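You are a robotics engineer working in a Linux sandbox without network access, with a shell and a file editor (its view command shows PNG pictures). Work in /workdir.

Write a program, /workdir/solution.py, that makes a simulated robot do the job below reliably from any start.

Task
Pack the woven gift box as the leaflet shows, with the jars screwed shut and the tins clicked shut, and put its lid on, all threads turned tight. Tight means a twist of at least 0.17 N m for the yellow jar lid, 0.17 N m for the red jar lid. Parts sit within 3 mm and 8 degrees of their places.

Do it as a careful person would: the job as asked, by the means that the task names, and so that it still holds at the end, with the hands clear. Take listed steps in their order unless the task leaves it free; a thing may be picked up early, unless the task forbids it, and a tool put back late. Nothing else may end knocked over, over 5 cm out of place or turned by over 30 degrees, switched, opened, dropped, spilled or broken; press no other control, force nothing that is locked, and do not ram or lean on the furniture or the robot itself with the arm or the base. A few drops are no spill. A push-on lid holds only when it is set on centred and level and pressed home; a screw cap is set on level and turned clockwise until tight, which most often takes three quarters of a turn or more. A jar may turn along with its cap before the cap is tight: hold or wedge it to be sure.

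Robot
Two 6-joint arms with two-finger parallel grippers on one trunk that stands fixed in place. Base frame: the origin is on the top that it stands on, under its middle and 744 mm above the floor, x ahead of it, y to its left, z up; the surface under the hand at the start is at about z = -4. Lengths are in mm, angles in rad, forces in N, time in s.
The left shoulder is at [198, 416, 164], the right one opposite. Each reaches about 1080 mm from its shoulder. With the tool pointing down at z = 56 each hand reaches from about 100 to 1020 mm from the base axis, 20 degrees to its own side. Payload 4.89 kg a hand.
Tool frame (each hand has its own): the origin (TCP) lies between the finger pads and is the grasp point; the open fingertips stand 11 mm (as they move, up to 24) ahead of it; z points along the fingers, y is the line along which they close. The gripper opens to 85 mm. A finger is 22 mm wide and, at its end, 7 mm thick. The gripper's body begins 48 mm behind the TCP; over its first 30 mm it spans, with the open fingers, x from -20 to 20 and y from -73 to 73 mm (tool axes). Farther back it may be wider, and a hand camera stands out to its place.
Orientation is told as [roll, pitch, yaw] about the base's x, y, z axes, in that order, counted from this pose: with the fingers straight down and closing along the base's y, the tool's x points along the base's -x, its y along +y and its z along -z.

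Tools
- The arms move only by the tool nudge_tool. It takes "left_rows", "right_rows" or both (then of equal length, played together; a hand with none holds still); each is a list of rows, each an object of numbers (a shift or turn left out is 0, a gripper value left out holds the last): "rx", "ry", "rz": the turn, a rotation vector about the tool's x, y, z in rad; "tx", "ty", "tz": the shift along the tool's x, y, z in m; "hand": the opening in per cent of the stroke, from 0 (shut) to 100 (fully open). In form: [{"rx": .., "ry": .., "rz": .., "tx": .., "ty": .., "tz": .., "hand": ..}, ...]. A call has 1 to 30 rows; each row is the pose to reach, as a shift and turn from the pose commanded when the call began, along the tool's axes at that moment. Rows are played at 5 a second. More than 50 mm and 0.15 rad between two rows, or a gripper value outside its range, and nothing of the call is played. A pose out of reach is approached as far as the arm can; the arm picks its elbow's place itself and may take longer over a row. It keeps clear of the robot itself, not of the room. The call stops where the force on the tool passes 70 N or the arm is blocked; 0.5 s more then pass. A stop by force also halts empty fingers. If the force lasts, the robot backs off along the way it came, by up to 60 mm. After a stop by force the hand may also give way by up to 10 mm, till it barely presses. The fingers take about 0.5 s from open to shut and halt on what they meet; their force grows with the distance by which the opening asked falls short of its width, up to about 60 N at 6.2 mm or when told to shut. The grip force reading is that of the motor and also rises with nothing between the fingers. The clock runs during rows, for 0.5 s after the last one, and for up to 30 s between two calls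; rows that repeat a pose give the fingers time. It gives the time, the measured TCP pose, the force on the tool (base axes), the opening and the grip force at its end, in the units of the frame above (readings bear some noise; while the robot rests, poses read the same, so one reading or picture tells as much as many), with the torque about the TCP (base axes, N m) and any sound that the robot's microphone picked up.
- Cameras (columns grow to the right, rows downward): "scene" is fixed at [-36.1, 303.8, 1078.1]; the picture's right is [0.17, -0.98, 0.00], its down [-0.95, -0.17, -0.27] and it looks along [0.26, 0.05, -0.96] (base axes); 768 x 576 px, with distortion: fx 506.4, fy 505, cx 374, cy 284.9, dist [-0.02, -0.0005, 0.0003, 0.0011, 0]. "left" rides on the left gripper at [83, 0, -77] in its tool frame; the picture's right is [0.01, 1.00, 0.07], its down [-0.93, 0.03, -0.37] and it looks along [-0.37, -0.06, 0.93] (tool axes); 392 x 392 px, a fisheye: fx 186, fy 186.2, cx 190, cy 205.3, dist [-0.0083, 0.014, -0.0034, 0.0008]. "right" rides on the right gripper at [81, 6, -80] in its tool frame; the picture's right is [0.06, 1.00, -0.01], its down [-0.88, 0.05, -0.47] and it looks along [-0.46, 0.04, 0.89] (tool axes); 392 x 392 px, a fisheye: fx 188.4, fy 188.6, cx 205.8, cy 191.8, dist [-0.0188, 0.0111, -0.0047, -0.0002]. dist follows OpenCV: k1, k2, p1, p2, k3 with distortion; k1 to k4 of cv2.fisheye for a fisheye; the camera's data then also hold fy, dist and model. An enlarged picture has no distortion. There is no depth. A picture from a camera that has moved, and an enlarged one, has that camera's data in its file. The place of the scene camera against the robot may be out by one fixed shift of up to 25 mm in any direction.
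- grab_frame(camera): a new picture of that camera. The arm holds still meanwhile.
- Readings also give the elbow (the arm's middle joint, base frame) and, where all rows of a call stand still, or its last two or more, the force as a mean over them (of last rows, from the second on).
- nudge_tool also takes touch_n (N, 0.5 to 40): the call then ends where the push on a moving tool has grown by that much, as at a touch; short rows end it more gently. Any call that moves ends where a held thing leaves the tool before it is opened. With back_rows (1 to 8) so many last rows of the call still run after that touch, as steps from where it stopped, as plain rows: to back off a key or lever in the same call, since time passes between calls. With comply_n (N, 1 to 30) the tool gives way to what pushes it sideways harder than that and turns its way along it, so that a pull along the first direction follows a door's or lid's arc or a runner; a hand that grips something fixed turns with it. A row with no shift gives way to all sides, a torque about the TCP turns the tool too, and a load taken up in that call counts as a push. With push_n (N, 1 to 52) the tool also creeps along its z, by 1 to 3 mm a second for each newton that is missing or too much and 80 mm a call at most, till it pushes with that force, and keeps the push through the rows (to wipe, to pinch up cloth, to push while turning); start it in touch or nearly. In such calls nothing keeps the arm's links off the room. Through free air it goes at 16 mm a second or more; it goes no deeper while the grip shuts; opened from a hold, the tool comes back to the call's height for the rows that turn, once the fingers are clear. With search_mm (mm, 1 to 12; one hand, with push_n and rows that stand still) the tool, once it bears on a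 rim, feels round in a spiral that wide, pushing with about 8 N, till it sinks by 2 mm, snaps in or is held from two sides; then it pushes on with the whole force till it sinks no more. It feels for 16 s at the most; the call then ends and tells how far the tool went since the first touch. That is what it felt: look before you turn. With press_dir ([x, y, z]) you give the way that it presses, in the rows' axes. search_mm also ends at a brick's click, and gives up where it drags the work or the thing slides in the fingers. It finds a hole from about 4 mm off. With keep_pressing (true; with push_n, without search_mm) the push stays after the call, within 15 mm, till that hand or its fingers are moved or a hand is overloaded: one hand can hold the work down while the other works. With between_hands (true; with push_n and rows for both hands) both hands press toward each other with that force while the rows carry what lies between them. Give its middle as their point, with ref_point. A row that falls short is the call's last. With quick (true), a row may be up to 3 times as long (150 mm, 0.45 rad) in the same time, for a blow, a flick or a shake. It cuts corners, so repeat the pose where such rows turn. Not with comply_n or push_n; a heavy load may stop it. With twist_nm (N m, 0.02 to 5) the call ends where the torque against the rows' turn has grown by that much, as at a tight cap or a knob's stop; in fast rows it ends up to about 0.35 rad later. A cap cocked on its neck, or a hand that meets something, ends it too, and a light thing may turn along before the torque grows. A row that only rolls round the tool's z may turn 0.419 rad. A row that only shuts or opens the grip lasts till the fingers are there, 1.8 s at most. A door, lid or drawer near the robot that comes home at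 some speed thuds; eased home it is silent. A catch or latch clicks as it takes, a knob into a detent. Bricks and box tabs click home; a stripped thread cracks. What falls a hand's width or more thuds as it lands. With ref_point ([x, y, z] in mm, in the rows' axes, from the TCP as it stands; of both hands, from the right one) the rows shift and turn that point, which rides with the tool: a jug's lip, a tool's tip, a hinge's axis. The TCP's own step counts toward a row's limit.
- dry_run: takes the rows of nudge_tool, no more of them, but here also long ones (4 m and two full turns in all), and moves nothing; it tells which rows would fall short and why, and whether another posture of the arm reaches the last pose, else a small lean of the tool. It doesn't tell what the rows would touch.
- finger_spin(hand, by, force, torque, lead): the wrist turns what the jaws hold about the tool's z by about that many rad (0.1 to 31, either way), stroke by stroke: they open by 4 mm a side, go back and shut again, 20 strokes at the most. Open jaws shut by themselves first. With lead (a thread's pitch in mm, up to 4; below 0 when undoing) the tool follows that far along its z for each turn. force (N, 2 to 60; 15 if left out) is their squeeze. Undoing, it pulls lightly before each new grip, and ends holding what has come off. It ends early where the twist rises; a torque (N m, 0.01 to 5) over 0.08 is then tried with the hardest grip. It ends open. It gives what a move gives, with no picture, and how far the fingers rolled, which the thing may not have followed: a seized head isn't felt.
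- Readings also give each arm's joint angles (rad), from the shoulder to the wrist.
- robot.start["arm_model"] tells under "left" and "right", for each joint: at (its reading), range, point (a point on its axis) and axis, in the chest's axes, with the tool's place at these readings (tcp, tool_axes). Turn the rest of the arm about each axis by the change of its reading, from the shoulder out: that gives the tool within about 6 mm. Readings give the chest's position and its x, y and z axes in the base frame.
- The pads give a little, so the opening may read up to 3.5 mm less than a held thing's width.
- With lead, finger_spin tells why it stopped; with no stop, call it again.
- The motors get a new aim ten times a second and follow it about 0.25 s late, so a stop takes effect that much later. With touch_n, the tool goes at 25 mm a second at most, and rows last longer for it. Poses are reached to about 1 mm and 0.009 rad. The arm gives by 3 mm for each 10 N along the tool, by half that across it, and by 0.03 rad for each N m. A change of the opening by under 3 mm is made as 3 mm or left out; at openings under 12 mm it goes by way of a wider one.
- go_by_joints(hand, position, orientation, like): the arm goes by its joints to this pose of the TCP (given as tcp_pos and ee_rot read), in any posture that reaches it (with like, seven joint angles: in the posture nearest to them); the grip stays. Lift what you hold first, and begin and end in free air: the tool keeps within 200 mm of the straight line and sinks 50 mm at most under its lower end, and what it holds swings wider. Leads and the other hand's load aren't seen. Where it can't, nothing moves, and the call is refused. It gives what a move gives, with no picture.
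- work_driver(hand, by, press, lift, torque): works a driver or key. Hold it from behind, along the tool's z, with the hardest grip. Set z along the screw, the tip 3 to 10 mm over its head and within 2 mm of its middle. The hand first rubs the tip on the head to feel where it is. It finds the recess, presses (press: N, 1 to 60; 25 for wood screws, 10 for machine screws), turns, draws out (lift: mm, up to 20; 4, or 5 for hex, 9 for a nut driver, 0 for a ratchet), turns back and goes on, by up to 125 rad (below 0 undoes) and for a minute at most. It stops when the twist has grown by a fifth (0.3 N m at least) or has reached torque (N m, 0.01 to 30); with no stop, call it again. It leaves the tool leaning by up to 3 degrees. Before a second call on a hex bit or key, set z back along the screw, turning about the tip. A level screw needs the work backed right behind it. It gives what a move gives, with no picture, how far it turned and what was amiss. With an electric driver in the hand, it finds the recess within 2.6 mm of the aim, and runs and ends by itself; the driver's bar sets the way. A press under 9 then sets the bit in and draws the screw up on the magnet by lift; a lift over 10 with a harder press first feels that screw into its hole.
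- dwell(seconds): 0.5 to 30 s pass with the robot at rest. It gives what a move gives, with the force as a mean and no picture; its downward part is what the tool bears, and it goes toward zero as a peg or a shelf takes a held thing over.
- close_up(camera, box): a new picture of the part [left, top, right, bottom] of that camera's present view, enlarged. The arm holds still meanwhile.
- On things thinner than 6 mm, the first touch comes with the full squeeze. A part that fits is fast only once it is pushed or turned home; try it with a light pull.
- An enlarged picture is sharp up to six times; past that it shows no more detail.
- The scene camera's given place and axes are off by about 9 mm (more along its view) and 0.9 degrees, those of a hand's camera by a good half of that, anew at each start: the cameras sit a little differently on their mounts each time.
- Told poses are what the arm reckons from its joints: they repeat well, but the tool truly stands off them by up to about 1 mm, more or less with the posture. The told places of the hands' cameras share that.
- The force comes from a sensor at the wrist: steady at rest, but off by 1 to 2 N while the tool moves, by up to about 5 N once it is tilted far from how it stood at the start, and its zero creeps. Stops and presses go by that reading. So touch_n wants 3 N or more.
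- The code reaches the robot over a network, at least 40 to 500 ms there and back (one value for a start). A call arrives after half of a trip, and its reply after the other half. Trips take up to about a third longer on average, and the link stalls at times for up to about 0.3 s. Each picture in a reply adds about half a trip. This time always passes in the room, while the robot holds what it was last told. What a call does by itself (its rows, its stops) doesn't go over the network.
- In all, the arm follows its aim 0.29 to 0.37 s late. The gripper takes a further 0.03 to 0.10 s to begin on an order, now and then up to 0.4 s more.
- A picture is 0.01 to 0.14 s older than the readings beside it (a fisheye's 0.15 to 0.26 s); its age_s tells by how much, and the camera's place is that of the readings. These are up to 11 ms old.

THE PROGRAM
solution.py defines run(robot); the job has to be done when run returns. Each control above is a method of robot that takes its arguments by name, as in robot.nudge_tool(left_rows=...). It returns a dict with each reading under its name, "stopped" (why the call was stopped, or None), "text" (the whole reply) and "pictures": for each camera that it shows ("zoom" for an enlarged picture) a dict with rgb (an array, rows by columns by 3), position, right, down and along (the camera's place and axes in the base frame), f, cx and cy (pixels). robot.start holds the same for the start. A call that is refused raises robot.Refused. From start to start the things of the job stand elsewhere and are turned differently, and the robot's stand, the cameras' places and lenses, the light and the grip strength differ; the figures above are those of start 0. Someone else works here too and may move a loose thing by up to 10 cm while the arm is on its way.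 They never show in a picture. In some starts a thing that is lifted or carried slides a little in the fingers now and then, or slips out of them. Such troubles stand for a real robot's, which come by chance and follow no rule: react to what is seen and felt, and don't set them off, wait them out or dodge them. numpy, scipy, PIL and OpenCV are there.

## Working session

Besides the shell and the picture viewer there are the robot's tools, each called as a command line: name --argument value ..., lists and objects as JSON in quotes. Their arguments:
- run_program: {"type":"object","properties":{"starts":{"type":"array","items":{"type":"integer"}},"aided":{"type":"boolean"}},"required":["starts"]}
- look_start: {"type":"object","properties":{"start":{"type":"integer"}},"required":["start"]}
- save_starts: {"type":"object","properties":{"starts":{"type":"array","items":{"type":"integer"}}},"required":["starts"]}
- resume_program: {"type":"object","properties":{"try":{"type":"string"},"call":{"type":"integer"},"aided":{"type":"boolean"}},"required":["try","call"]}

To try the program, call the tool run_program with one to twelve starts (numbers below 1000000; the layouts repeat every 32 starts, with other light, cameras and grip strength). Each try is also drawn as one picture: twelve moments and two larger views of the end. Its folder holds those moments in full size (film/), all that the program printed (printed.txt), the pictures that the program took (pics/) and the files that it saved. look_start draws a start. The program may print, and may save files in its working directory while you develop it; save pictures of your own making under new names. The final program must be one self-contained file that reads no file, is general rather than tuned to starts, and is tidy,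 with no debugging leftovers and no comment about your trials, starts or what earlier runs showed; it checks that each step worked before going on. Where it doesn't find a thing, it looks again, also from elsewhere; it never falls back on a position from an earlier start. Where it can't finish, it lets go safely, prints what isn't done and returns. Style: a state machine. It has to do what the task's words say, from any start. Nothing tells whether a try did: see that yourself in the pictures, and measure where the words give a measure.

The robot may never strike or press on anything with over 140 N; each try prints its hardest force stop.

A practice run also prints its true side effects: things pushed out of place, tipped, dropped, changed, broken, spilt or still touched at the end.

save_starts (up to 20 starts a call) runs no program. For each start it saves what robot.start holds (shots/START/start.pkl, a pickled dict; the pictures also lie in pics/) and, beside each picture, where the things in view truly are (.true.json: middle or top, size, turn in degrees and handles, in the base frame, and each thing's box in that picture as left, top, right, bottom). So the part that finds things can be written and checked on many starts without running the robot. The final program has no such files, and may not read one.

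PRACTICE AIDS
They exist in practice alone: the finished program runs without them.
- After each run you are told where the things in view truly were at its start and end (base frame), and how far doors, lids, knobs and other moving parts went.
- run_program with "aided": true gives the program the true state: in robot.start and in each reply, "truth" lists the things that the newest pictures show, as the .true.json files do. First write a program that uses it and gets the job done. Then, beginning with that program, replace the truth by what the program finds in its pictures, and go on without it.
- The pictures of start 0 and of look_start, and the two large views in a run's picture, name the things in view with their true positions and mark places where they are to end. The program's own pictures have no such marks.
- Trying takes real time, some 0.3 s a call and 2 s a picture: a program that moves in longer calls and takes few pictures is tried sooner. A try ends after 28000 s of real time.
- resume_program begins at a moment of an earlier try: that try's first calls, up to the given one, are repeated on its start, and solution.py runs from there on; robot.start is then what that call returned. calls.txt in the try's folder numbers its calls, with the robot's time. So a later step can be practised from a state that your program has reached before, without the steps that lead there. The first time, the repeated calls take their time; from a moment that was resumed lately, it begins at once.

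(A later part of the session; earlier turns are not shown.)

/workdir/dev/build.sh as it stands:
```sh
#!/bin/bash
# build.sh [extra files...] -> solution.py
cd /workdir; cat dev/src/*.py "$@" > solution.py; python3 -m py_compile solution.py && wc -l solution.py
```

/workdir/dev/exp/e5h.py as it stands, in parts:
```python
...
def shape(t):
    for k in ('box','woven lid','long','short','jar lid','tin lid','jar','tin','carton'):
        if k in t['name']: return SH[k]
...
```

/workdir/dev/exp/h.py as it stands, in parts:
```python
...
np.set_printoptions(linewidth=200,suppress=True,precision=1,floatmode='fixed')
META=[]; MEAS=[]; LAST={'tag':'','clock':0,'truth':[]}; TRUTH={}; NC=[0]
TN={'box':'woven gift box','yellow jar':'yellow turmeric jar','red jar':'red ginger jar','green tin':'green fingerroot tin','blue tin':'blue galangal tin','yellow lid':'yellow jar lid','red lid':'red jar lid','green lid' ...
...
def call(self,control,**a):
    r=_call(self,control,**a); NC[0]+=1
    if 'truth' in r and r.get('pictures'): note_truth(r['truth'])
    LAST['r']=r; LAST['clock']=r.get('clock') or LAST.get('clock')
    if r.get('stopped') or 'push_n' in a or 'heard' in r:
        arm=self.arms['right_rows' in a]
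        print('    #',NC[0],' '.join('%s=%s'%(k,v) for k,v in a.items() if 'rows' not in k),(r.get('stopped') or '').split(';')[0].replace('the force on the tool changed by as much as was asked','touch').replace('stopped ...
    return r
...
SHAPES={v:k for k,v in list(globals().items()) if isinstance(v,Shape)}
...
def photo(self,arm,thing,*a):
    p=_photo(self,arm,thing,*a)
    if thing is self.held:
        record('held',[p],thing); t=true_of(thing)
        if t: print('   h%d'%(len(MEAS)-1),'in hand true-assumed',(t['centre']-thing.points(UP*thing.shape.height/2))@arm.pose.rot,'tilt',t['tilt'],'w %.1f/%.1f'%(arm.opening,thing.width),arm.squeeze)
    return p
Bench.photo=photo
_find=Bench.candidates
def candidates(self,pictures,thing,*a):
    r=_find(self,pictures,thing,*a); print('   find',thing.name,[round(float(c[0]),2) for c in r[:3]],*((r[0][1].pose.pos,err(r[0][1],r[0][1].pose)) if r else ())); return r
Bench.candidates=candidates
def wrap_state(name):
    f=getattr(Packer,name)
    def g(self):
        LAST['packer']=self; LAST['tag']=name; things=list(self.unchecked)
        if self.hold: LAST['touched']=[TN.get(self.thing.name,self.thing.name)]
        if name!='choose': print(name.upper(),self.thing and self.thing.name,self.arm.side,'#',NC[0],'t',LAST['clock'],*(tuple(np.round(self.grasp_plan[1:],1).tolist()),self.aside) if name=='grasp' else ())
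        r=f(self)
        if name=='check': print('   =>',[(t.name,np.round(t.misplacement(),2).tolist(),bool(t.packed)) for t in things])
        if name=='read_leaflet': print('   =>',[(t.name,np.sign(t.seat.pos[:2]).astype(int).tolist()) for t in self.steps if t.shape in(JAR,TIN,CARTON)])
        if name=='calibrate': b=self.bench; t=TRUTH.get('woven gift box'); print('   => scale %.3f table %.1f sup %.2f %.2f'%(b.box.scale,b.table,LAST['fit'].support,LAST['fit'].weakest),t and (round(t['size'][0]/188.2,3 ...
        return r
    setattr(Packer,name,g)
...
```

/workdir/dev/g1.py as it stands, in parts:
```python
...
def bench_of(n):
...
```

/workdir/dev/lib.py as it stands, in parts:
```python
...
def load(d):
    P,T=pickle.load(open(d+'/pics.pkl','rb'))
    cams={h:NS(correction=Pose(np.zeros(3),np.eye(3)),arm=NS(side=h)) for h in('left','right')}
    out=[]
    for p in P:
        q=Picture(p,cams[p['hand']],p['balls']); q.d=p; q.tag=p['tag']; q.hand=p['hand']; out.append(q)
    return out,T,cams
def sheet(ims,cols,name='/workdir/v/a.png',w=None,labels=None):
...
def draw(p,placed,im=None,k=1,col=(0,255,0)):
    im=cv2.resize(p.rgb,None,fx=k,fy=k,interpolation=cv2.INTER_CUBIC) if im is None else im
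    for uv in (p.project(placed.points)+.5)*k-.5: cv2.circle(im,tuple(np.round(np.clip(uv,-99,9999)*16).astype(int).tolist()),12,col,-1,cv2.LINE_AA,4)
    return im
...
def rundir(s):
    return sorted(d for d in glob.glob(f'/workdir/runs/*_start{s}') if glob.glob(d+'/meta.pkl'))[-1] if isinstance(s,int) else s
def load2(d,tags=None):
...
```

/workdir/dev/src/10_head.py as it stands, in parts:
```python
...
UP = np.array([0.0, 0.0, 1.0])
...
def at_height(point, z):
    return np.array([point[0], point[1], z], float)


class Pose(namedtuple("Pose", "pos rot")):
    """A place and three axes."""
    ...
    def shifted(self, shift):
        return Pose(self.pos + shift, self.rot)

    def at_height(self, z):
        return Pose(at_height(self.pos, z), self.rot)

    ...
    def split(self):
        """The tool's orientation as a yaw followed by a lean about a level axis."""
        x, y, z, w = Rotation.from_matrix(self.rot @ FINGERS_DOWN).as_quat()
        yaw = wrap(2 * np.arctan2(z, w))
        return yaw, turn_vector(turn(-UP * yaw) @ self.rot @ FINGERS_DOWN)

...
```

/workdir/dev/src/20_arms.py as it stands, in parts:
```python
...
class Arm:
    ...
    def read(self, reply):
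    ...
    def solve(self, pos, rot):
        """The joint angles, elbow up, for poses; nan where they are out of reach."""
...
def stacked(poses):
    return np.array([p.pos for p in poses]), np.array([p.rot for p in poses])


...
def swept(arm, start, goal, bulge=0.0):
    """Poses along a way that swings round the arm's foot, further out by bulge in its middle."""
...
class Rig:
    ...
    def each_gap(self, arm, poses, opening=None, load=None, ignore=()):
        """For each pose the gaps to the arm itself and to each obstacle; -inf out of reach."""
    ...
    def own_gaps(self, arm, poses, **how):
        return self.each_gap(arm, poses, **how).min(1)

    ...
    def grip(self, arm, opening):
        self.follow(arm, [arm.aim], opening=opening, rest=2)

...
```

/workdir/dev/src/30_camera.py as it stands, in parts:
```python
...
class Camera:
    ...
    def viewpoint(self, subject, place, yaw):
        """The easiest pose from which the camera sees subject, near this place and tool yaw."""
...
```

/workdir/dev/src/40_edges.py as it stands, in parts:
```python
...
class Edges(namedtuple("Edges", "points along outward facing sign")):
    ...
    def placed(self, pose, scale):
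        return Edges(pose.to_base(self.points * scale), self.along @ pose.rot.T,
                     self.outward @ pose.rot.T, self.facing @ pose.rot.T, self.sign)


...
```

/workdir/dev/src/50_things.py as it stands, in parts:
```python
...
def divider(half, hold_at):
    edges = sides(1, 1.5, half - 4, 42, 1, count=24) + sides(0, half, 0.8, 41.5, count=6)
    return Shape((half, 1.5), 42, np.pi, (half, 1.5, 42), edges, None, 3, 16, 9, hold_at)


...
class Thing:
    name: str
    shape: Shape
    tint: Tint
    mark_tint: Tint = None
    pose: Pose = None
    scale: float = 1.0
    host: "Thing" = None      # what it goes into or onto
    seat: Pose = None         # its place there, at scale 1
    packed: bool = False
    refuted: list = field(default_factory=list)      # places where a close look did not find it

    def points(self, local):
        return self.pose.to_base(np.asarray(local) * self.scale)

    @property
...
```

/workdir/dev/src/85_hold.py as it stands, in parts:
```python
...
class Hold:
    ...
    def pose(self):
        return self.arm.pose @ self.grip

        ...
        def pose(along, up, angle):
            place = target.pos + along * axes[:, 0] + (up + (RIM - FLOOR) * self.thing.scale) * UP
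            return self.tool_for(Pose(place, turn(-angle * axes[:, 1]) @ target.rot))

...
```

```bash
cd /workdir && cat runs/018_start3/log.txt | cut -c1-190 | sed -n 15,75p
```

```text
   find divider holder [0.51] [420.2  93.9  -4.0] 
CALIBRATE None right # 42 t 104.7
   => scale 0.962 table -0.6 sup 0.91 0.74 (0.962, [-1.0, 47.0]) err [-1.6  0.3  0.4] 
READ_LEAFLET None right # 70 t 155.4
   => [('yellow jar', [-1, -1]), ('red jar', [1, -1]), ('green tin', [-1, 1]), ('blue tin', [1, 1]), ('purple carton', [0, 1]), ('white carton', [0, -1])]
SEARCH long divider right # 74 t 165.8
   find long divider [0.69, 0.68, 0.31] [452.4  98.7   1.9] err [-0.6  0.7 -1.9] 
   find first short divider [0.69, 0.69, 0.62] [387.5  88.7   5.1] err [-1.5  0.7  1.3] 
   find second short divider [0.62, 0.62] [419.8  93.7   5.0] err [-1.2  0.7  1.2] 
GRASP long divider right # 80 t 174.8 (0.0, 0.0, 0.0, 16.0, 18.0) False
   m0 long divider [452.5  98.0   1.9] d [ 0.1 -0.7  0.0] sup 0.98 0.98 err [-0.5  0.0 -1.9] 
   m1 long divider [452.5  97.9   2.4] d [ 0.1 -0.2  0.4] sup 0.88 0.79 err [-0.5 -0.1 -1.4] 
   h2 in hand true-assumed [ 0.1  0.8 -1.4] tilt 0 w 2.8/2.9 28.4
CARRY long divider right # 88 t 194.7
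   m3 box [299.7  50.3  -0.3] d [ 0.3 -0.0  0.4] sup 0.98 0.95 err [-1.3  0.3  0.8] 
   h4 in hand true-assumed [-0.3  0.8  3.9] tilt 0 w 2.8/2.9 28.5
SLOT_IN long divider right # 95 t 206.6
    # 101 touch_n=6 row 15 (right hand): touch  [299.3  51.2  55.9] yaw -1.40 lean [2 0] F [0 0 1] T 0.0 w 2.8
    # 102 push_n=12   [299.8  51.4  55.9] yaw -1.40 lean [1 2] F [-2 -1 11] T 0.0 w 2.8
    # 103 push_n=6.0   [299.5  51.1  55.8] yaw -1.40 lean [1 0] F [0 0 6] T 0.01 w 2.8
    # 104 push_n=2   [298.9  51.3  55.9] yaw -1.40 lean [2 0] F [ 0 -1  2] T 0.0 w 2.8
    # 105 push_n=2   [299.5  50.7  55.8] yaw -1.40 lean [1 0] F [ 0 -1  2] T -0.02 w 2.8
    # 106 push_n=15   [299.8  51.0  55.8] yaw -1.40 lean [4 0] F [-2 -3 13] T 0.0 w 2.8
    # 107 push_n=30   [299.8  51.1  55.3] yaw -1.40 lean [6 5] F [-3 -3 28] T -0.02 w 2.8
    # 108 push_n=15.0   [299.8  51.3  55.2] yaw -1.40 lean [1 0] F [-1 -1 15] T -0.01 w 2.8
    # 109 push_n=2   [298.7  50.0  55.0] yaw -1.40 lean [-1 -3] F [ 0 -1  3] T -0.01 w 2.8
    # 110 push_n=2   [298.7  50.1  55.0] yaw -1.40 lean [-1 -3] F [ 0 -1  2] T -0.01 w 2.8
SLOT_IN: the long divider stopped 4 mm short of its place
RECOVER long divider right # 110 t 239.2
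CARRY long divider right # 111 t 241.4
   m5 box [298.7  50.4  -0.3] d [-1.0  0.1 -0.1] sup 0.95 0.90 err [-1.3  0.4  0.7] 
   h6 in hand true-assumed [-0.4  1.3  3.0] tilt 0 w 2.8/2.9 28.5
SLOT_IN long divider right # 117 t 249.9
    # 123 touch_n=6 row 16 (right hand): touch  [298.8  53.2  55.2] yaw -1.40 lean [-1  0] F [0 0 2] T 0.0 w 2.8
    # 124 push_n=12   [298.7  53.3  55.1] yaw -1.40 lean [1 3] F [ 0 -2 11] T -0.01 w 2.8
    # 125 push_n=6.0   [298.5  52.9  55.1] yaw -1.40 lean [1 3] F [0 0 6] T -0.04 w 2.8
    # 126 push_n=2   [298.7  53.5  55.5] yaw -1.40 lean [-8 -3] F [ 1 -1  2] T -0.01 w 2.8
    # 127 push_n=2   [298.7  52.7  55.3] yaw -1.40 lean [0 1] F [ 1 -1  2] T -0.01 w 2.8
    # 128 push_n=15   [299.3  53.1  55.0] yaw -1.40 lean [0 3] F [-2 -4 14] T -0.02 w 2.8
    # 129 push_n=30   [299.0  53.2  54.5] yaw -1.40 lean [2 3] F [-3 -3 28] T -0.03 w 2.8
    # 130 push_n=15.0   [298.5  53.2  54.5] yaw -1.40 lean [4 2] F [ 1  0 15] T -0.04 w 2.8
    # 131 push_n=2   [298.1  51.6  54.3] yaw -1.40 lean [-3 -2] F [0 0 3] T -0.02 w 2.8
    # 132 push_n=2   [298.9  52.5  54.4] yaw -1.40 lean [-3 -2] F [0 0 1] T -0.02 w 2.8
SLOT_IN: the long divider stopped 3 mm short of its place
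RECOVER long divider right # 132 t 283.3
CARRY long divider right # 133 t 285.4
   m7 box [298.2  52.1  -0.3] d [-0.5  1.8  0.1] sup 0.94 0.88 err [-0.8  0.1  0.8] 
   h8 in hand true-assumed [-0.1  0.7  8.2] tilt 0 w 2.8/2.9 28.6
SLOT_IN long divider right # 140 t 295.1
    # 142 touch_n=4 row 8 (right hand): touch  [298.5  50.2  98.8] yaw -1.40 lean [  7 -57] F [ 0 -1  0] T 0.0 w 2.8
SLOT_IN: the divider's corner met the box
RECOVER long divider right # 142 t 299.3
PUT_ASIDE long divider right # 143 t 300.9
   h9 in hand true-assumed [-0.4  0.2  7.4] tilt 0 w 2.8/2.9 28.2
    # 147 touch_n=4.0 row 11 (right hand): touch  [452.6  97.8  60.3] yaw -1.42 lean [1 5] F [ 0 -1  1] T 0.02 w 2.8
PUT_ASIDE: the long divider met something over the table
RECOVER long divider right # 147 t 308.8
PUT_ASIDE long divider right # 148 t 311.0
   h10 in hand true-assumed [-0.1  0.5 12.4] tilt 0 w 2.8/2.9 29.4
    # 152 touch_n=4.0 row 9 (right hand): touch  [452.6  98.2  64.7] yaw -1.42 lean [1 0] F [1 0 2] T -0.02 w 2.8
PUT_ASIDE: the long divider met something over the table
```

```bash
cd /workdir && cat runs/018_start3/log.txt | cut -c1-170 | sed -n 76,140p | grep -v push_n
cat > dev/hv.py <<'E'
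import sys; sys.path.insert(0,'/workdir/dev')
from lib import *
def meas(s):
    d=rundir(s); P,T,cams=load2(d); M=pickle.load(open(d+'/meas.pkl','rb')); return {p.index:p for p in P},M
if __name__=='__main__':
    ims=[];lab=[]
    for a in sys.argv[2:]:
        s,ks=a.split(':'); P,M=meas(int(s) if s.isdigit() else s)
        for k in ks.split(','):
            m=M[int(k)]
            for i in m['pics']:
                p=P[i]; ims.append(draw(p,globals()[m['shape']].edges.placed(Pose(*m['prior']),m['scale']))); lab.append(f"{s}:{k} {m['name']}")
    sheet(ims,int(sys.argv[1]),labels=lab)
E
python3 dev/hv.py 3 3:2,4,8 21:9,23,37
```

```text
RECOVER long divider right # 152 t 317.3
PUT_ASIDE long divider right # 153 t 319.4
   h11 in hand true-assumed [-0.1  0.3 12.3] tilt 0 w 2.8/2.9 28.4
    # 157 touch_n=4.0 row 9 (right hand): touch  [452.7  98.3  64.6] yaw -1.41 lean [ 0 -1] F [1 0 1] T -0.01 w 2.8
PUT_ASIDE: the long divider met something over the table
RECOVER long divider right # 157 t 325.8
PUT_ASIDE long divider right # 158 t 327.9
   h12 in hand true-assumed [-0.7  0.3 12.6] tilt 0 w 2.8/2.9 28.7
    # 162 touch_n=4.0 row 9 (right hand): touch  [452.3  97.9  64.5] yaw -1.42 lean [ 0 -1] F [0 0 1] T -0.01 w 2.8
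PUT_ASIDE: the long divider met something over the table
RECOVER long divider right # 162 t 334.3
PUT_ASIDE long divider right # 163 t 336.4
   h13 in hand true-assumed [-0.1  0.9 11.8] tilt 1 w 2.8/2.9 28.9
    # 168 touch_n=4.0 row 9 (right hand): touch  [452.9  98.0  64.7] yaw -1.42 lean [0 4] F [ 0 -1  2] T 0.04 w 2.8
PUT_ASIDE: the long divider met something over the table
RECOVER long divider right # 168 t 344.2
PUT_ASIDE long divider right # 169 t 346.4
   h14 in hand true-assumed [-0.6  0.4 12.6] tilt 1 w 2.8/2.9 28.9
    # 173 touch_n=4.0 row 9 (right hand): touch  [452.3  98.3  64.6] yaw -1.41 lean [ 0 -1] F [0 0 1] T 0.0 w 2.8
PUT_ASIDE: the long divider met something over the table
RECOVER long divider right # 173 t 352.8
PUT_ASIDE long divider right # 174 t 354.9
   h15 in hand true-assumed [ 0.3 -0.3 12.2] tilt 1 w 2.8/2.9 28.8
    # 178 touch_n=4.0 row 9 (right hand): touch  [452.6  98.4  64.7] yaw -1.42 lean [0 0] F [0 0 1] T -0.02 w 2.8
PUT_ASIDE: the long divider met something over the table
RECOVER long divider right # 178 t 361.2
PUT_ASIDE long divider right # 179 t 363.4
   h16 in hand true-assumed [ 0.1  0.4 11.8] tilt 1 w 2.8/2.9 28.9
    # 184 touch_n=4.0 row 9 (right hand): touch  [452.7  98.5  64.4] yaw -1.42 lean [-1 -2] F [0 0 1] T 0.01 w 2.8
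PUT_ASIDE: the long divider met something over the table
RECOVER long divider right # 184 t 371.1
PUT_ASIDE long divider right # 185 t 373.2
   h17 in hand true-assumed [-0.7  0.3 11.7] tilt 1 w 2.8/2.9 29.0
    # 190 touch_n=4.0 row 9 (right hand): touch  [452.6  98.0  64.5] yaw -1.42 lean [ 0 -1] F [1 0 1] T 0.01 w 2.8
PUT_ASIDE: the long divider met something over the table
RECOVER long divider right # 190 t 381.0
PUT_ASIDE long divider right # 191 t 383.2
   h18 in hand true-assumed [ 0.2  0.2 12.6] tilt 1 w 2.8/2.9 28.3
    # 195 touch_n=4.0 row 9 (right hand): touch  [452.5  98.2  64.7] yaw -1.41 lean [0 4] F [ 1 -1  1] T 0.0 w 2.8
PUT_ASIDE: the long divider met something over the table
RECOVER long divider right # 195 t 389.6
PUT_ASIDE long divider right # 196 t 391.7
   h19 in hand true-assumed [-0.6  0.5 12.5] tilt 1 w 2.8/2.9 29.1
    # 200 touch_n=4.0 row 9 (right hand): touch  [452.6  98.0  64.5] yaw -1.42 lean [ 0 -1] F [0 0 0] T -0.01 w 2.8
PUT_ASIDE: the long divider met something over the table
RECOVER long divider right # 200 t 398.1
PUT_ASIDE long divider right # 201 t 400.2
   h20 in hand true-assumed [-0.6  0.5 12.7] tilt 1 w 2.8/2.9 28.6
    # 205 touch_n=4.0 row 9 (right hand): touch  [452.7  98.6  64.6] yaw -1.42 lean [ 0 -1] F [ 0 -1  1] T 0.0 w 2.8
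PUT_ASIDE: the long divider met something over the table
FINISH long divider right # 205 t 406.6
PUT_ASIDE long divider right # 205 t 406.6
   h21 in hand true-assumed [-0.1  0.4 12.5] tilt 1 w 2.8/2.9 28.5
    # 210 touch_n=4.0 row 9 (right hand): touch  [452.6  98.3  64.5] yaw -1.41 lean [ 0 -1] F [0 0 1] T 0.01 w 2.8
FINISH: the long divider met something over the table
    # 211 touch_n=4 row 3 (right hand): touch  [452.7  98.3  64.4] yaw -1.41 lean [ 0 -1] F [1 0 1] T 0.01 w 2.8
Not done: long divider, first short divider, second short divider, yellow jar, red jar, green tin, blue tin, yellow lid, red lid, green lid, blue lid, purple carton, whit
real 484 cpu 22 clock 427.5
```

View /workdir/v/a.png

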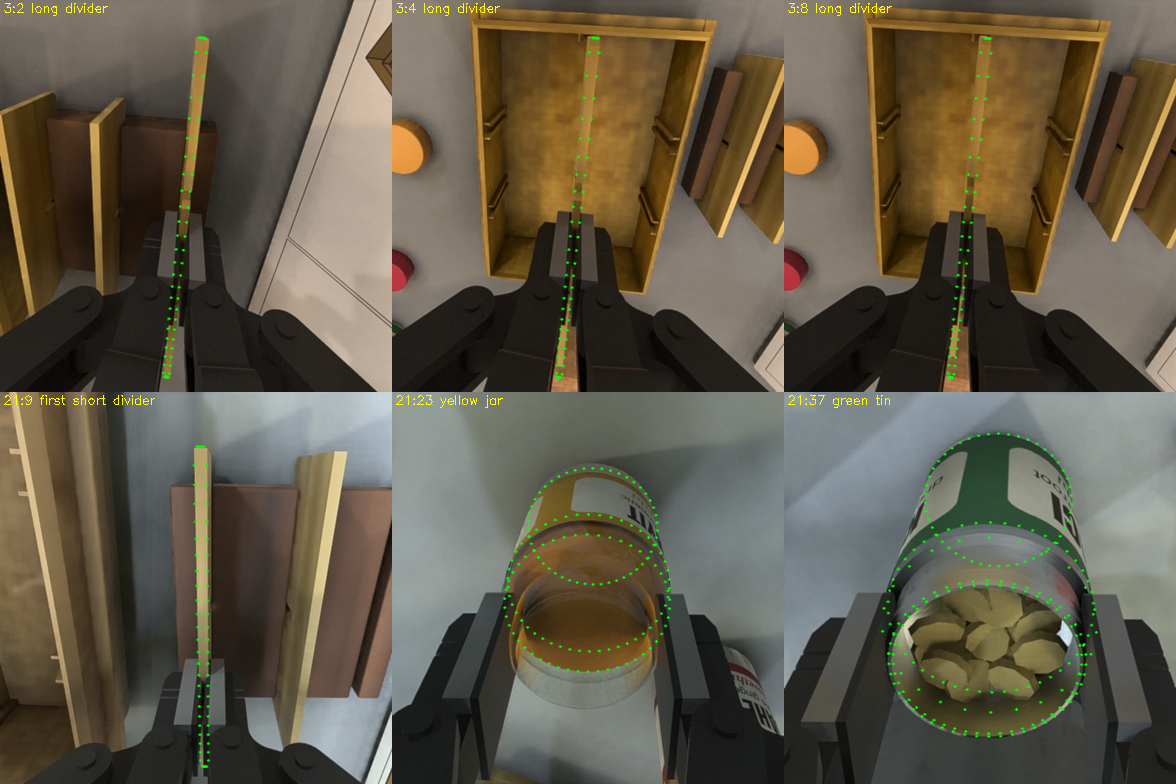

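```bash
cd /workdir && cat dev/g1.py | head -50
python3 - <<'E'
s=open('/workdir/dev/exp/h.py').read()
s=s.replace("def wrap_state(name):","""class Dumper(pickle.Pickler):
    def persistent_id(self,o):
        if isinstance(o,Shape): return ('g',SHAPES[o])
        if isinstance(o,type) and globals().get(o.__name__) is o and o.__module__==__name__: return ('g',o.__name__)
        if o is LAST['packer'].rig.robot or o is LAST['packer'].bench.overview or isinstance(o,Setback) or type(o).__name__=='method': return ('n',)
DUMPED=[]
def dump(packer):
    m=str(packer.setback)
    if m not in DUMPED and len(DUMPED)<8:
        try: Dumper(open('state%d.pkl'%len(DUMPED),'wb')).dump(packer)
        except Exception as e: print('dump failed',e)
        DUMPED.append(m)
def wrap_state(name):""")
s=s.replace("        r=f(self)\n","        if name=='recover': dump(self)\n        r=f(self)\n")
s=s.replace("if name!='choose': print","if name not in('choose','recover'): print")
open('/workdir/dev/exp/h.py','w').write(s)
s=open('/workdir/dev/lib.py').read()
s+='''
class Loader(pickle.Unpickler):
    def persistent_load(self,p): return globals()[p[1]] if p[0]=='g' else None
def state(s,k=0):
    p=Loader(open(rundir(s)+'/state%d.pkl'%k,'rb')).load(); p.rig.obstacles=p.bench.obstacles; return p
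'''
open('/workdir/dev/lib.py','w').write(s)
E
```

```text
exec(open('dev/lib.py').read())
from layouts import things
class Fake:
    class Refused(Exception): pass
    def __init__(s,n): s.start=pickle.load(open(f'shots/{n}/start.pkl','rb'))
    def grab_frame(s,camera): return {'pictures':s.start['pictures']}
def bench_of(n):
    rig=Rig(Fake(n)); b=Bench(rig); T=things(n); N={t['name']:t for t in T}; sc=tscale(T); sh=[t for t in T if t['name']=='short divider']
    N['first short divider'],N['second short divider']=sh
    for a in rig.arms: a.pose=a.aim=rig.parks(a)[0]; a.joints=a.solve(*a.pose)
    for k,t in b.things.items():
        if k in('leaflet','divider holder'): continue
        t.pose=tpose(N[TN.get(k,k)]); t.scale=sc
    b.table=b.box.pose.pos[2]; b.box.pose=b.box.pose.turned(np.pi*(b.box.pose.rot[1,0]>0))
    L=[t for t in T if t['name']=='leaflet' and abs(t['centre'][1]-b.box.pose.pos[1])<350]
    if L:
        l=L[0]; k=l['size'][0]/420; p=tpose(l); b.leaflet.pose=Pose(p.to_base([101*k,-74*k,0]),p.rot); b.leaflet.scale=k
    else: b.leaflet.pose=Pose.upright([570,b.box.pose.pos[1]-40,b.table],-np.pi/2)
    cells={'yellow':(-1,-1),'red':(1,-1),'green':(-1,1),'blue':(1,1),'purple':(0,-1),'white':(0,1)}
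    return rig,b,plan_steps(b.things,cells)
if __name__=='__main__':
  for n in range(32):
    rig,b,steps=bench_of(n); b.calibrated=[rig.arms[0]]; o=[]; t0=time.time()
    for t in steps:
        c,g=direct_grasp(b,t)
        if g is None:
            op=[x for a in rig.arms for x in itertools.islice(grasps(b,a,t,LEANS),1)]
            o.append((t.name,t.pose.pos[:2].astype(int).tolist(),'RELAY',[(g.arm.side,round(float(c),1),g.lean) for c,g in op]))
        else:
            if g.arm not in b.calibrated or c>2.5 and 'carton' not in t.name or g.gap<10 or g.depth<t.shape.depth: o.append((t.name,g.arm.side,round(float(c),1),g.gap,g.depth))
            if g.arm not in b.calibrated: b.calibrated.append(g.arm)
        t.pose=t.place
        if t.host is not b.box: t.pose=None
    print(n,round(time.time()-t0),*o)
```

```bash
cd /workdir && cat > /tmp/t.py <<'E'
__name__='x'
exec(open('dev/g1.py').read())
rig,b,steps=bench_of(21)
M,T=pickle.load(open('runs/018_start21/meta.pkl','rb'))
arm=rig.arms[1]; arm.aim=arm.pose=Pose(*M[-1]['tcp']); arm.joints=arm.solve(*arm.pose); arm.opening=M[-1]['opening']
for t in steps[:7]: t.pose=t.place
th=steps[7]; 
g=b.cameras[arm].viewpoint(th.summit,at_height(th.summit,b.table+215),5.5+0)
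print(arm.pose.pos,arm.pose.yaw,arm.joints,g.pos,g.yaw,arm.solve(*g))
w=swept(arm,arm.aim,g)
print(arm.solve(*stacked(w))[::3]); print(rig.own_gaps(arm,w))
print(rig.each_gap(arm,w).argmin(1))
E
python3 /tmp/t.py
```

```text
Traceback (most recent call last):
  File "/tmp/t.py", line 2, in <module>
    exec(open('dev/g1.py').read())
    ~~~~^^^^^^^^^^^^^^^^^^^^^^^^^^
  File "<string>", line 1, in <module>
  File "<string>", line 3, in <module>
  File "/workdir/dev/src/50_things.py", line 113, in <module>
    @dataclass(eq=False)
     ~~~~~~~~~^^^^^^^^^^
AttributeError: 'NoneType' object has no attribute '__dict__'. Did you mean: '__dir__'?
```

```bash
cd /workdir && sed -i 's/host: "Thing" = None      #/host: object = None       #/' dev/src/50_things.py && python3 /tmp/t.py
```

```text
[209.7 -44.8 172. ] -3.132999999999999 [ 0.85 -0.17  2.19  2.02  1.57 -2.3 ] [251.24 349.95 126.8 ] -0.7831853071795862 [1.16 0.79 1.03 1.81 1.57 1.94]
[[ 0.86 -0.15  2.18  2.02  1.57 -2.23]
 [ 0.89 -0.06  2.1   2.05  1.57 -1.83]
 [ 0.91  0.04  2.02  2.06  1.57 -1.44]
 [ 0.94  0.13  1.93  2.06  1.57 -1.04]
 [ 0.97  0.22  1.84  2.06  1.57 -0.64]
 [ 1.    0.3   1.74  2.04  1.57 -0.24]
 [ 1.03  0.39  1.63  2.02  1.57  0.15]
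 [ 1.06  0.47  1.52  1.99  1.57  0.55]
 [ 1.09  0.56  1.4   1.95  1.57  0.95]
 [ 1.11  0.64  1.26  1.91  1.57  1.34]
 [ 1.14  0.74  1.11  1.85  1.57  1.74]]
[76.43 74.41 72.96 71.55 70.27 70.11 67.67 65.91 64.49 63.11 61.66 60.25 58.84 57.65 57.79 58.92 61.54 65.71 71.4  78.49 86.55 88.   87.79 89.19 91.26 93.75 96.62 94.34 88.09 81.84 75.58 69.3  66.15]
[11 11 11 11 11 11 10 10 10 10 10 10 10 10 12 12 12 12 12 12 10 18 18 18 18 18 18  0  0  0  0  0  0]
```

```bash
cd /workdir && sed -i 's/5.5+0/5.498-np.pi/' /tmp/t.py && python3 /tmp/t.py
```

```text
[209.7 -44.8 172. ] -3.132999999999999 [ 0.85 -0.17  2.19  2.02  1.57 -2.3 ] [278.8  405.32 126.8 ] 0.00021285621786226727 [1.15 0.98 0.68 1.65 1.57 1.15]
[[ 0.86 -0.15  2.17  2.02  1.57 -2.23]
 [ 0.89 -0.01  2.06  2.05  1.57 -1.83]
 [ 0.93  0.12  1.94  2.06  1.57 -1.43]
 [ 0.96  0.24  1.8   2.05  1.57 -1.04]
 [ 1.    0.36  1.66  2.02  1.57 -0.64]
 [ 1.03  0.48  1.49  1.97  1.57 -0.24]
 [ 1.07  0.6   1.31  1.91  1.57  0.16]
 [ 1.1   0.73  1.1   1.84  1.57  0.56]
 [ 1.14  0.89  0.84  1.73  1.57  0.95]]
[75.99 73.89 72.15 70.46 68.97 66.93 65.19 63.46 61.72 59.98 58.52 61.86 70.89 78.92 72.03 68.02 65.71 63.9  62.66 64.21 69.63 78.39 78.88 71.45 64.07 56.7  53.01]
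[11 11 11 11 10 10 10 10 10 10 10 10 10 18 18 18 18 18 18 18 18 18  0  0  0  0  0]
```

```bash
cd /workdir && python3 - <<'E'
s=open('/workdir/dev/exp/h.py').read()
s=s.replace("""'w %.1f/%.1f'%(arm.opening,thing.width),arm.squeeze)
""","""'w %.1f/%.1f'%(arm.opening,thing.width),arm.squeeze)
        if t and CHEAT and LAST['tag']!='grasp':
            d=(t['centre']-thing.points(UP*thing.shape.height/2))@arm.pose.rot; h=LAST['packer'].hold
            if abs(d[2])>2.5 or abs(d[0])>2: h.grip=h.grip.shifted(d*[abs(d[0])>1.5,0,1]); print('   SLID',d,t)
""").replace("META=[];","CHEAT=1; META=[];")
s=s.replace("if r.get('stopped') or 'push_n' in a or 'heard' in r:","if r.get('stopped') or a.get('push_n',0)>=12 or 'heard' in r:")
open('/workdir/dev/exp/h.py','w').write(s)
E
cat > dev/sum.sh <<'E'
#!/bin/bash
# sum.sh RUN [starts] : setbacks and notable lines
r=$1; shift
for d in /workdir/runs/${r}_start*; do s=${d##*start}; [ $# -gt 0 ] && [[ ! " $* " =~ " $s " ]] && continue
echo "== $s"; awk '/^[A-Z_]+ /{st=$0; sub(/ t [0-9.]+.*/,"",st)} /^[A-Z_]+:|MOVED|SLID|TILT|False\)|Traceback|Error|Not done|packed and|^real/{print (($0~/^[A-Z_]+:|SLID/)? "[" st "] ":"") $0}' $d/log.txt | sed -E 's/\] [A-Z_]+: /] /' | cut -c1-${W:-200} | awk '{k=$0; gsub(/[-0-9. ]+/,"",k); if(k==p){n++}else{if(n)print "   ...x" n; n=0; print}; p=k}END{if(n)print "   ...x" n}'; done
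E
chmod +x dev/sum.sh; dev/sum.sh 018; dev/build.sh dev/exp/h.py
```

```text
== 21
[GRASP yellow lid right # 284] the right arm has no free way to [275.0 406.0 127.0]
   ...x14
Not done: yellow lid, red lid, green lid, blue lid, purple carton, white carton, woven lid.
real 586 cpu 38 clock 531.4
== 3
[SLOT_IN long divider right # 95] the long divider stopped 4 mm short of its place
   ...x1
[SLOT_IN long divider right # 140] the divider's corner met the box
[PUT_ASIDE long divider right # 143] the long divider met something over the table
   ...x12
Not done: long divider, first short divider, second short divider, yellow jar, red jar, green tin, blue tin, yellow lid, red lid, green lid, blue lid, purple carton, white carton, woven lid.
real 484 cpu 22 clock 427.5
2140 solution.py
```

run_program --starts '[21,3,28,1]' --aided true

```text
start 21: the program ran to its end; ended at 551 s after 299 calls; force stops 0; side effects: none; picture: runs/019_start21/film.png
truly, at the start (base frame, mm): woven gift box middle [271.0, 20.0, 18.0], turned -90.0 degrees; woven lid middle [377.0, -248.0, 37.0], turned -97.0 degrees; long divider middle [449.0, 5.0, 19.0], turned 93.0 degrees; short divider middle [376.0, 1.0, 19.0], turned 93.0 degrees; short divider middle [413.0, 3.0, 19.0], turned 93.0 degrees; yellow turmeric jar middle [188.0, 256.0, 30.0], turned -124.0 degrees; red ginger jar middle [273.0, 211.0, 30.0], turned -102.0 degrees; green fingerroot tin middle [112.0, -5.0, 30.0], turned -86.0 degrees; blue galangal tin middle [115.0, 90.0, 30.0], turned -57.0 degrees; white tea carton middle [251.0, -124.0, 32.0], turned -53.0 degrees; purple tea carton middle [377.0, 233.0, 32.0], turned 91.0 degrees; yellow jar lid middle [198.0, 411.0, 0.0],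 turned -79.0 degrees; red jar lid middle [128.0, -83.0, 0.0], turned -21.0 degrees; green tin lid middle [429.0, 384.0, 0.0], turned 46.0 degrees; blue tin lid middle [277.0, 365.0, 0.0], turned 71.0 degrees; leaflet middle [581.0, 17.0, 126.0], turned -88.0 degrees
truly, at the end (base frame, mm): woven gift box middle [271.0, 19.0, 18.0], turned -90.0 degrees; woven lid middle [377.0, -248.0, 37.0], turned -97.0 degrees; long divider middle [271.0, 19.0, 19.0], turned 90.0 degrees; short divider middle [271.0, -11.0, 19.0], turned 180.0 degrees; short divider middle [272.0, 50.0, 19.0], turned -180.0 degrees; yellow turmeric jar middle [241.0, 80.0, 35.0], turned -139.0 degrees; red ginger jar middle [241.0, -41.0, 35.0], turned -117.0 degrees; green fingerroot tin middle [301.0, 80.0, 35.0], turned -85.0 degrees; blue galangal tin middle [301.0, -42.0, 35.0], turned -44.0 degrees; white tea carton middle [251.0, -124.0, 32.0], turned -53.0 degrees; purple tea carton middle [377.0, 233.0, 32.0], turned 91.0 degrees; yellow jar lid middle [198.0, 411.0, 0.0], turned -79.0 degrees; red jar lid middle [128.0, -83.0, 0.0], turned -21.0 degrees; green tin lid middle [429.0, 384.0, 0.0], turned 46.0 degrees; blue tin lid middle [277.0, 365.0, 0.0], turned 71.0 degrees; hopper middle [419.0, -500.0, 14.0], turned -75.0 degrees
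truly, parts that move: yellow key slides from 0 (shut) to 2 (open) mm: -0 at the start, -0 to -0 on the way, -0 at the end

start 3: the program ran to its end; ended at 841 s after 402 calls; force stops 0; side effects: none; picture: runs/019_start3/film.png
truly, at the start (base frame, mm): woven gift box middle [301.0, 50.0, 23.0], turned -80.0 degrees; woven lid middle [362.0, -205.0, 40.0], turned 95.0 degrees; long divider middle [453.0, 98.0, 24.0], turned 99.0 degrees; short divider middle [389.0, 88.0, 24.0], turned 99.0 degrees; short divider middle [421.0, 93.0, 24.0], turned 99.0 degrees; yellow turmeric jar middle [97.0, -105.0, 34.0], turned 165.0 degrees; red ginger jar middle [276.0, 248.0, 34.0], turned 115.0 degrees; green fingerroot tin middle [157.0, -217.0, 34.0], turned 38.0 degrees; blue galangal tin middle [85.0, 216.0, 34.0], turned 46.0 degrees; white tea carton middle [346.0, 271.0, 35.0], turned -87.0 degrees; purple tea carton middle [346.0, 387.0, 35.0], turned -127.0 degrees; yellow jar lid middle [173.0, 23.0, 6.0], turned 23.0 degrees; red jar lid middle [162.0, -112.0, 6.0], turned -31.0 degrees; green tin lid middle [285.0, 372.0, 6.0], turned 160.0 degrees; blue tin lid middle [165.0, 237.0, 6.0], turned 38.0 degrees; leaflet middle [606.0, 106.0, 141.0], turned -84.0 degrees
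truly, at the end (base frame, mm): woven gift box middle [300.0, 53.0, 23.0], turned -80.0 degrees; woven lid middle [362.0, -205.0, 40.0], turned 95.0 degrees; long divider middle [299.0, 53.0, 24.0], turned 100.0 degrees; short divider middle [295.0, 80.0, 24.0], turned 10.0 degrees; short divider middle [305.0, 26.0, 24.0], turned -170.0 degrees; yellow turmeric jar middle [263.0, 103.0, 39.0], turned 175.0 degrees; red ginger jar middle [281.0, -6.0, 39.0], turned 135.0 degrees; green fingerroot tin middle [316.0, 112.0, 39.0], turned 137.0 degrees; blue galangal tin middle [336.0, 5.0, 39.0], turned 88.0 degrees; white tea carton middle [346.0, 271.0, 35.0], turned -87.0 degrees; purple tea carton middle [346.0, 387.0, 35.0], turned -127.0 degrees; yellow jar lid middle [263.0, 103.0, 69.0], turned 13.0 degrees; red jar lid middle [281.0, -6.0, 69.0], turned 8.0 degrees; green tin lid middle [285.0, 372.0, 6.0], turned 160.0 degrees; blue tin lid middle [165.0, 237.0, 6.0], turned 38.0 degrees; hopper middle [512.0, -518.0, 21.0], turned -70.0 degrees
truly, parts that move: yellow key slides from 0 (shut) to 2 (open) mm: -0 at the start, -0 to -0 on the way, -0 at the end

start 28: the program ran to its end; ended at 1604 s after 732 calls; force stops 0; side effects: none; picture: runs/019_start28/film.png
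truly, at the start (base frame, mm): woven gift box middle [349.0, 32.0, 23.0], turned -98.0 degrees; woven lid middle [338.0, -267.0, 39.0], turned -96.0 degrees; long divider middle [521.0, 38.0, 24.0], turned 80.0 degrees; short divider middle [459.0, 49.0, 24.0], turned 79.0 degrees; short divider middle [490.0, 43.0, 24.0], turned 80.0 degrees; yellow turmeric jar middle [411.0, 357.0, 33.0], turned -169.0 degrees; red ginger jar middle [204.0, 219.0, 33.0], turned -135.0 degrees; green fingerroot tin middle [179.0, -190.0, 33.0], turned -114.0 degrees; blue galangal tin middle [182.0, 112.0, 33.0], turned -152.0 degrees; purple tea carton middle [525.0, 204.0, 35.0], turned -178.0 degrees; white tea carton middle [242.0, -111.0, 35.0], turned -138.0 degrees; yellow jar lid middle [376.0, 236.0, 7.0], turned 40.0 degrees; red jar lid middle [335.0, 417.0, 7.0], turned 145.0 degrees; green tin lid middle [336.0, 165.0, 7.0], turned -78.0 degrees; blue tin lid middle [265.0, 334.0, 7.0], turned 164.0 degrees; rhizome middle [284.0, 561.0, 8.0], turned -97.0 degrees
truly, at the end (base frame, mm): woven gift box middle [349.0, 33.0, 23.0], turned -98.0 degrees; woven lid middle [338.0, -267.0, 39.0], turned -96.0 degrees; long divider middle [349.0, 33.0, 24.0], turned 83.0 degrees; short divider middle [352.0, 59.0, 24.0], turned 172.0 degrees; short divider middle [345.0, 7.0, 24.0], turned 172.0 degrees; yellow turmeric jar middle [330.0, 90.0, 38.0], turned -177.0 degrees; red ginger jar middle [315.0, -17.0, 38.0], turned 172.0 degrees; green fingerroot tin middle [382.0, 82.0, 38.0], turned -17.0 degrees; blue galangal tin middle [159.0, 47.0, 19.0], turned 161.0 degrees; purple tea carton middle [525.0, 204.0, 35.0], turned -178.0 degrees; white tea carton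 middle [242.0, -111.0, 35.0], turned -138.0 degrees; yellow jar lid middle [376.0, 236.0, 7.0], turned 40.0 degrees; red jar lid middle [335.0, 417.0, 7.0], turned 145.0 degrees; green tin lid middle [336.0, 165.0, 7.0], turned -78.0 degrees; blue tin lid middle [265.0, 334.0, 7.0], turned 164.0 degrees; brass collar middle [449.0, -459.0, 9.0], turned -47.0 degrees
truly, parts that move: yellow key slides from 0 (shut) to 2 (open) mm: -0 at the start, -0 to -0 on the way, -0 at the end

start 1: the program ran to its end; ended at 1221 s after 651 calls; force stops 0; side effects: none; picture: runs/019_start1/film.png
truly, at the start (base frame, mm): woven gift box middle [288.0, 92.0, 20.0], turned -90.0 degrees; woven lid middle [379.0, -220.0, 36.0], turned -88.0 degrees; long divider middle [481.0, 78.0, 21.0], turned 85.0 degrees; short divider middle [417.0, 84.0, 21.0], turned 85.0 degrees; short divider middle [449.0, 81.0, 21.0], turned 85.0 degrees; yellow turmeric jar middle [413.0, 318.0, 30.0], turned 138.0 degrees; red ginger jar middle [321.0, 435.0, 30.0], turned 138.0 degrees; green fingerroot tin middle [234.0, 415.0, 30.0], turned -148.0 degrees; blue galangal tin middle [373.0, -55.0, 30.0], turned -145.0 degrees; white tea carton middle [211.0, 245.0, 31.0], turned -87.0 degrees; purple tea carton middle [123.0, -10.0, 31.0], turned 63.0 degrees; yellow jar lid middle [160.0, 166.0, 3.0], turned -64.0 degrees; red jar lid middle [466.0, 376.0, 3.0], turned -145.0 degrees; green tin lid middle [412.0, 245.0, 3.0], turned 170.0 degrees; blue tin lid middle [444.0, 449.0, 3.0], turned -25.0 degrees; slotted holder middle [449.0, 81.0, 5.0], turned -95.0 degrees
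truly, at the end (base frame, mm): woven gift box middle [288.0, 92.0, 20.0], turned -91.0 degrees; woven lid middle [288.0, 92.0, 68.0], turned -91.0 degrees; long divider middle [288.0, 92.0, 21.0], turned 89.0 degrees; short divider middle [288.0, 119.0, 21.0], turned 179.0 degrees; short divider middle [288.0, 66.0, 21.0], turned 179.0 degrees; yellow turmeric jar middle [263.0, 147.0, 35.0], turned 132.0 degrees; red ginger jar middle [259.0, 39.0, 35.0], turned 49.0 degrees; green fingerroot tin middle [316.0, 145.0, 35.0], turned -105.0 degrees; blue galangal tin middle [314.0, 37.0, 35.0], turned -86.0 degrees; white tea carton middle [261.0, 93.0, 36.0], turned -1.0 degrees; purple tea carton middle [315.0, 91.0, 36.0], turned 179.0 degrees; yellow jar lid middle [263.0, 147.0, 65.0], turned 115.0 degrees; red jar lid middle [259.0, 39.0, 65.0], turned 112.0 degrees; green tin lid middle [316.0, 145.0, 65.0], turned 123.0 degrees; hopper middle [444.0, -519.0, 18.0], turned -120.0 degrees; brass collar middle [457.0, -383.0, 6.0], turned -95.0 degrees
truly, parts that move: yellow key slides from 0 (shut) to 2 (open) mm: -0 at the start, -0 to -0 on the way, -0 at the end
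```

```bash
cd /workdir && W=260 dev/sum.sh 019 | sed -E "s/\{'name.*'centre'/c/"
```

```text
== 1
[GRASP red jar left # 236] the fingers have closed on nothing
   ...x3
[CARRY green tin right # 309] the left arm has no free way to [416.0 425.0 430.0]
   ...x2
   => [('red jar', [3.88, 1.33, 0.0], False)]
The box is packed and its lid is on.
real 1590 cpu 48 clock 1221.1
== 21
  MOVED blue galangal tin [115.0, 90.0, 30.0] [168.0, 62.0, 30.0] 0
[GRASP blue tin right # 258] the blue tin is not where it was last seen
[GRASP yellow lid right # 296] the right arm has no free way to [203.0 334.0 127.0]
   ...x14
Not done: yellow lid, red lid, green lid, blue lid, purple carton, white carton, woven lid.
real 767 cpu 43 clock 550.9
== 28
[CARRY blue tin right # 268] it slipped out of the fingers
   m45 blue tin [177.8 115.8  -0.6] d [-3.7  3.4  0.0] sup 0.03 0.05 err [18.8 68.8 14.0] TILT 90
[GRASP blue tin right # 271] the blue tin is not where it was last seen
[SEARCH blue tin right # 273] the blue tin is not where it was last seen
   ...x12
Not done: blue tin, yellow lid, red lid, green lid, blue lid, purple carton, white carton, woven lid.
real 1759 cpu 54 clock 1603.6
== 3
   => [('red jar', [2.25, 1.13, 0.0], False)]
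[GRASP green lid right # 395] the right arm fell short of [206.0 348.0 138.0] (the rows fell short)
[GRASP green lid right # 398] the left arm has no free way to [-285.0  663.0  330.0]
   ...x13
Not done: green lid, blue lid, purple carton, white carton, woven lid.
real 1193 cpu 43 clock 840.4
```

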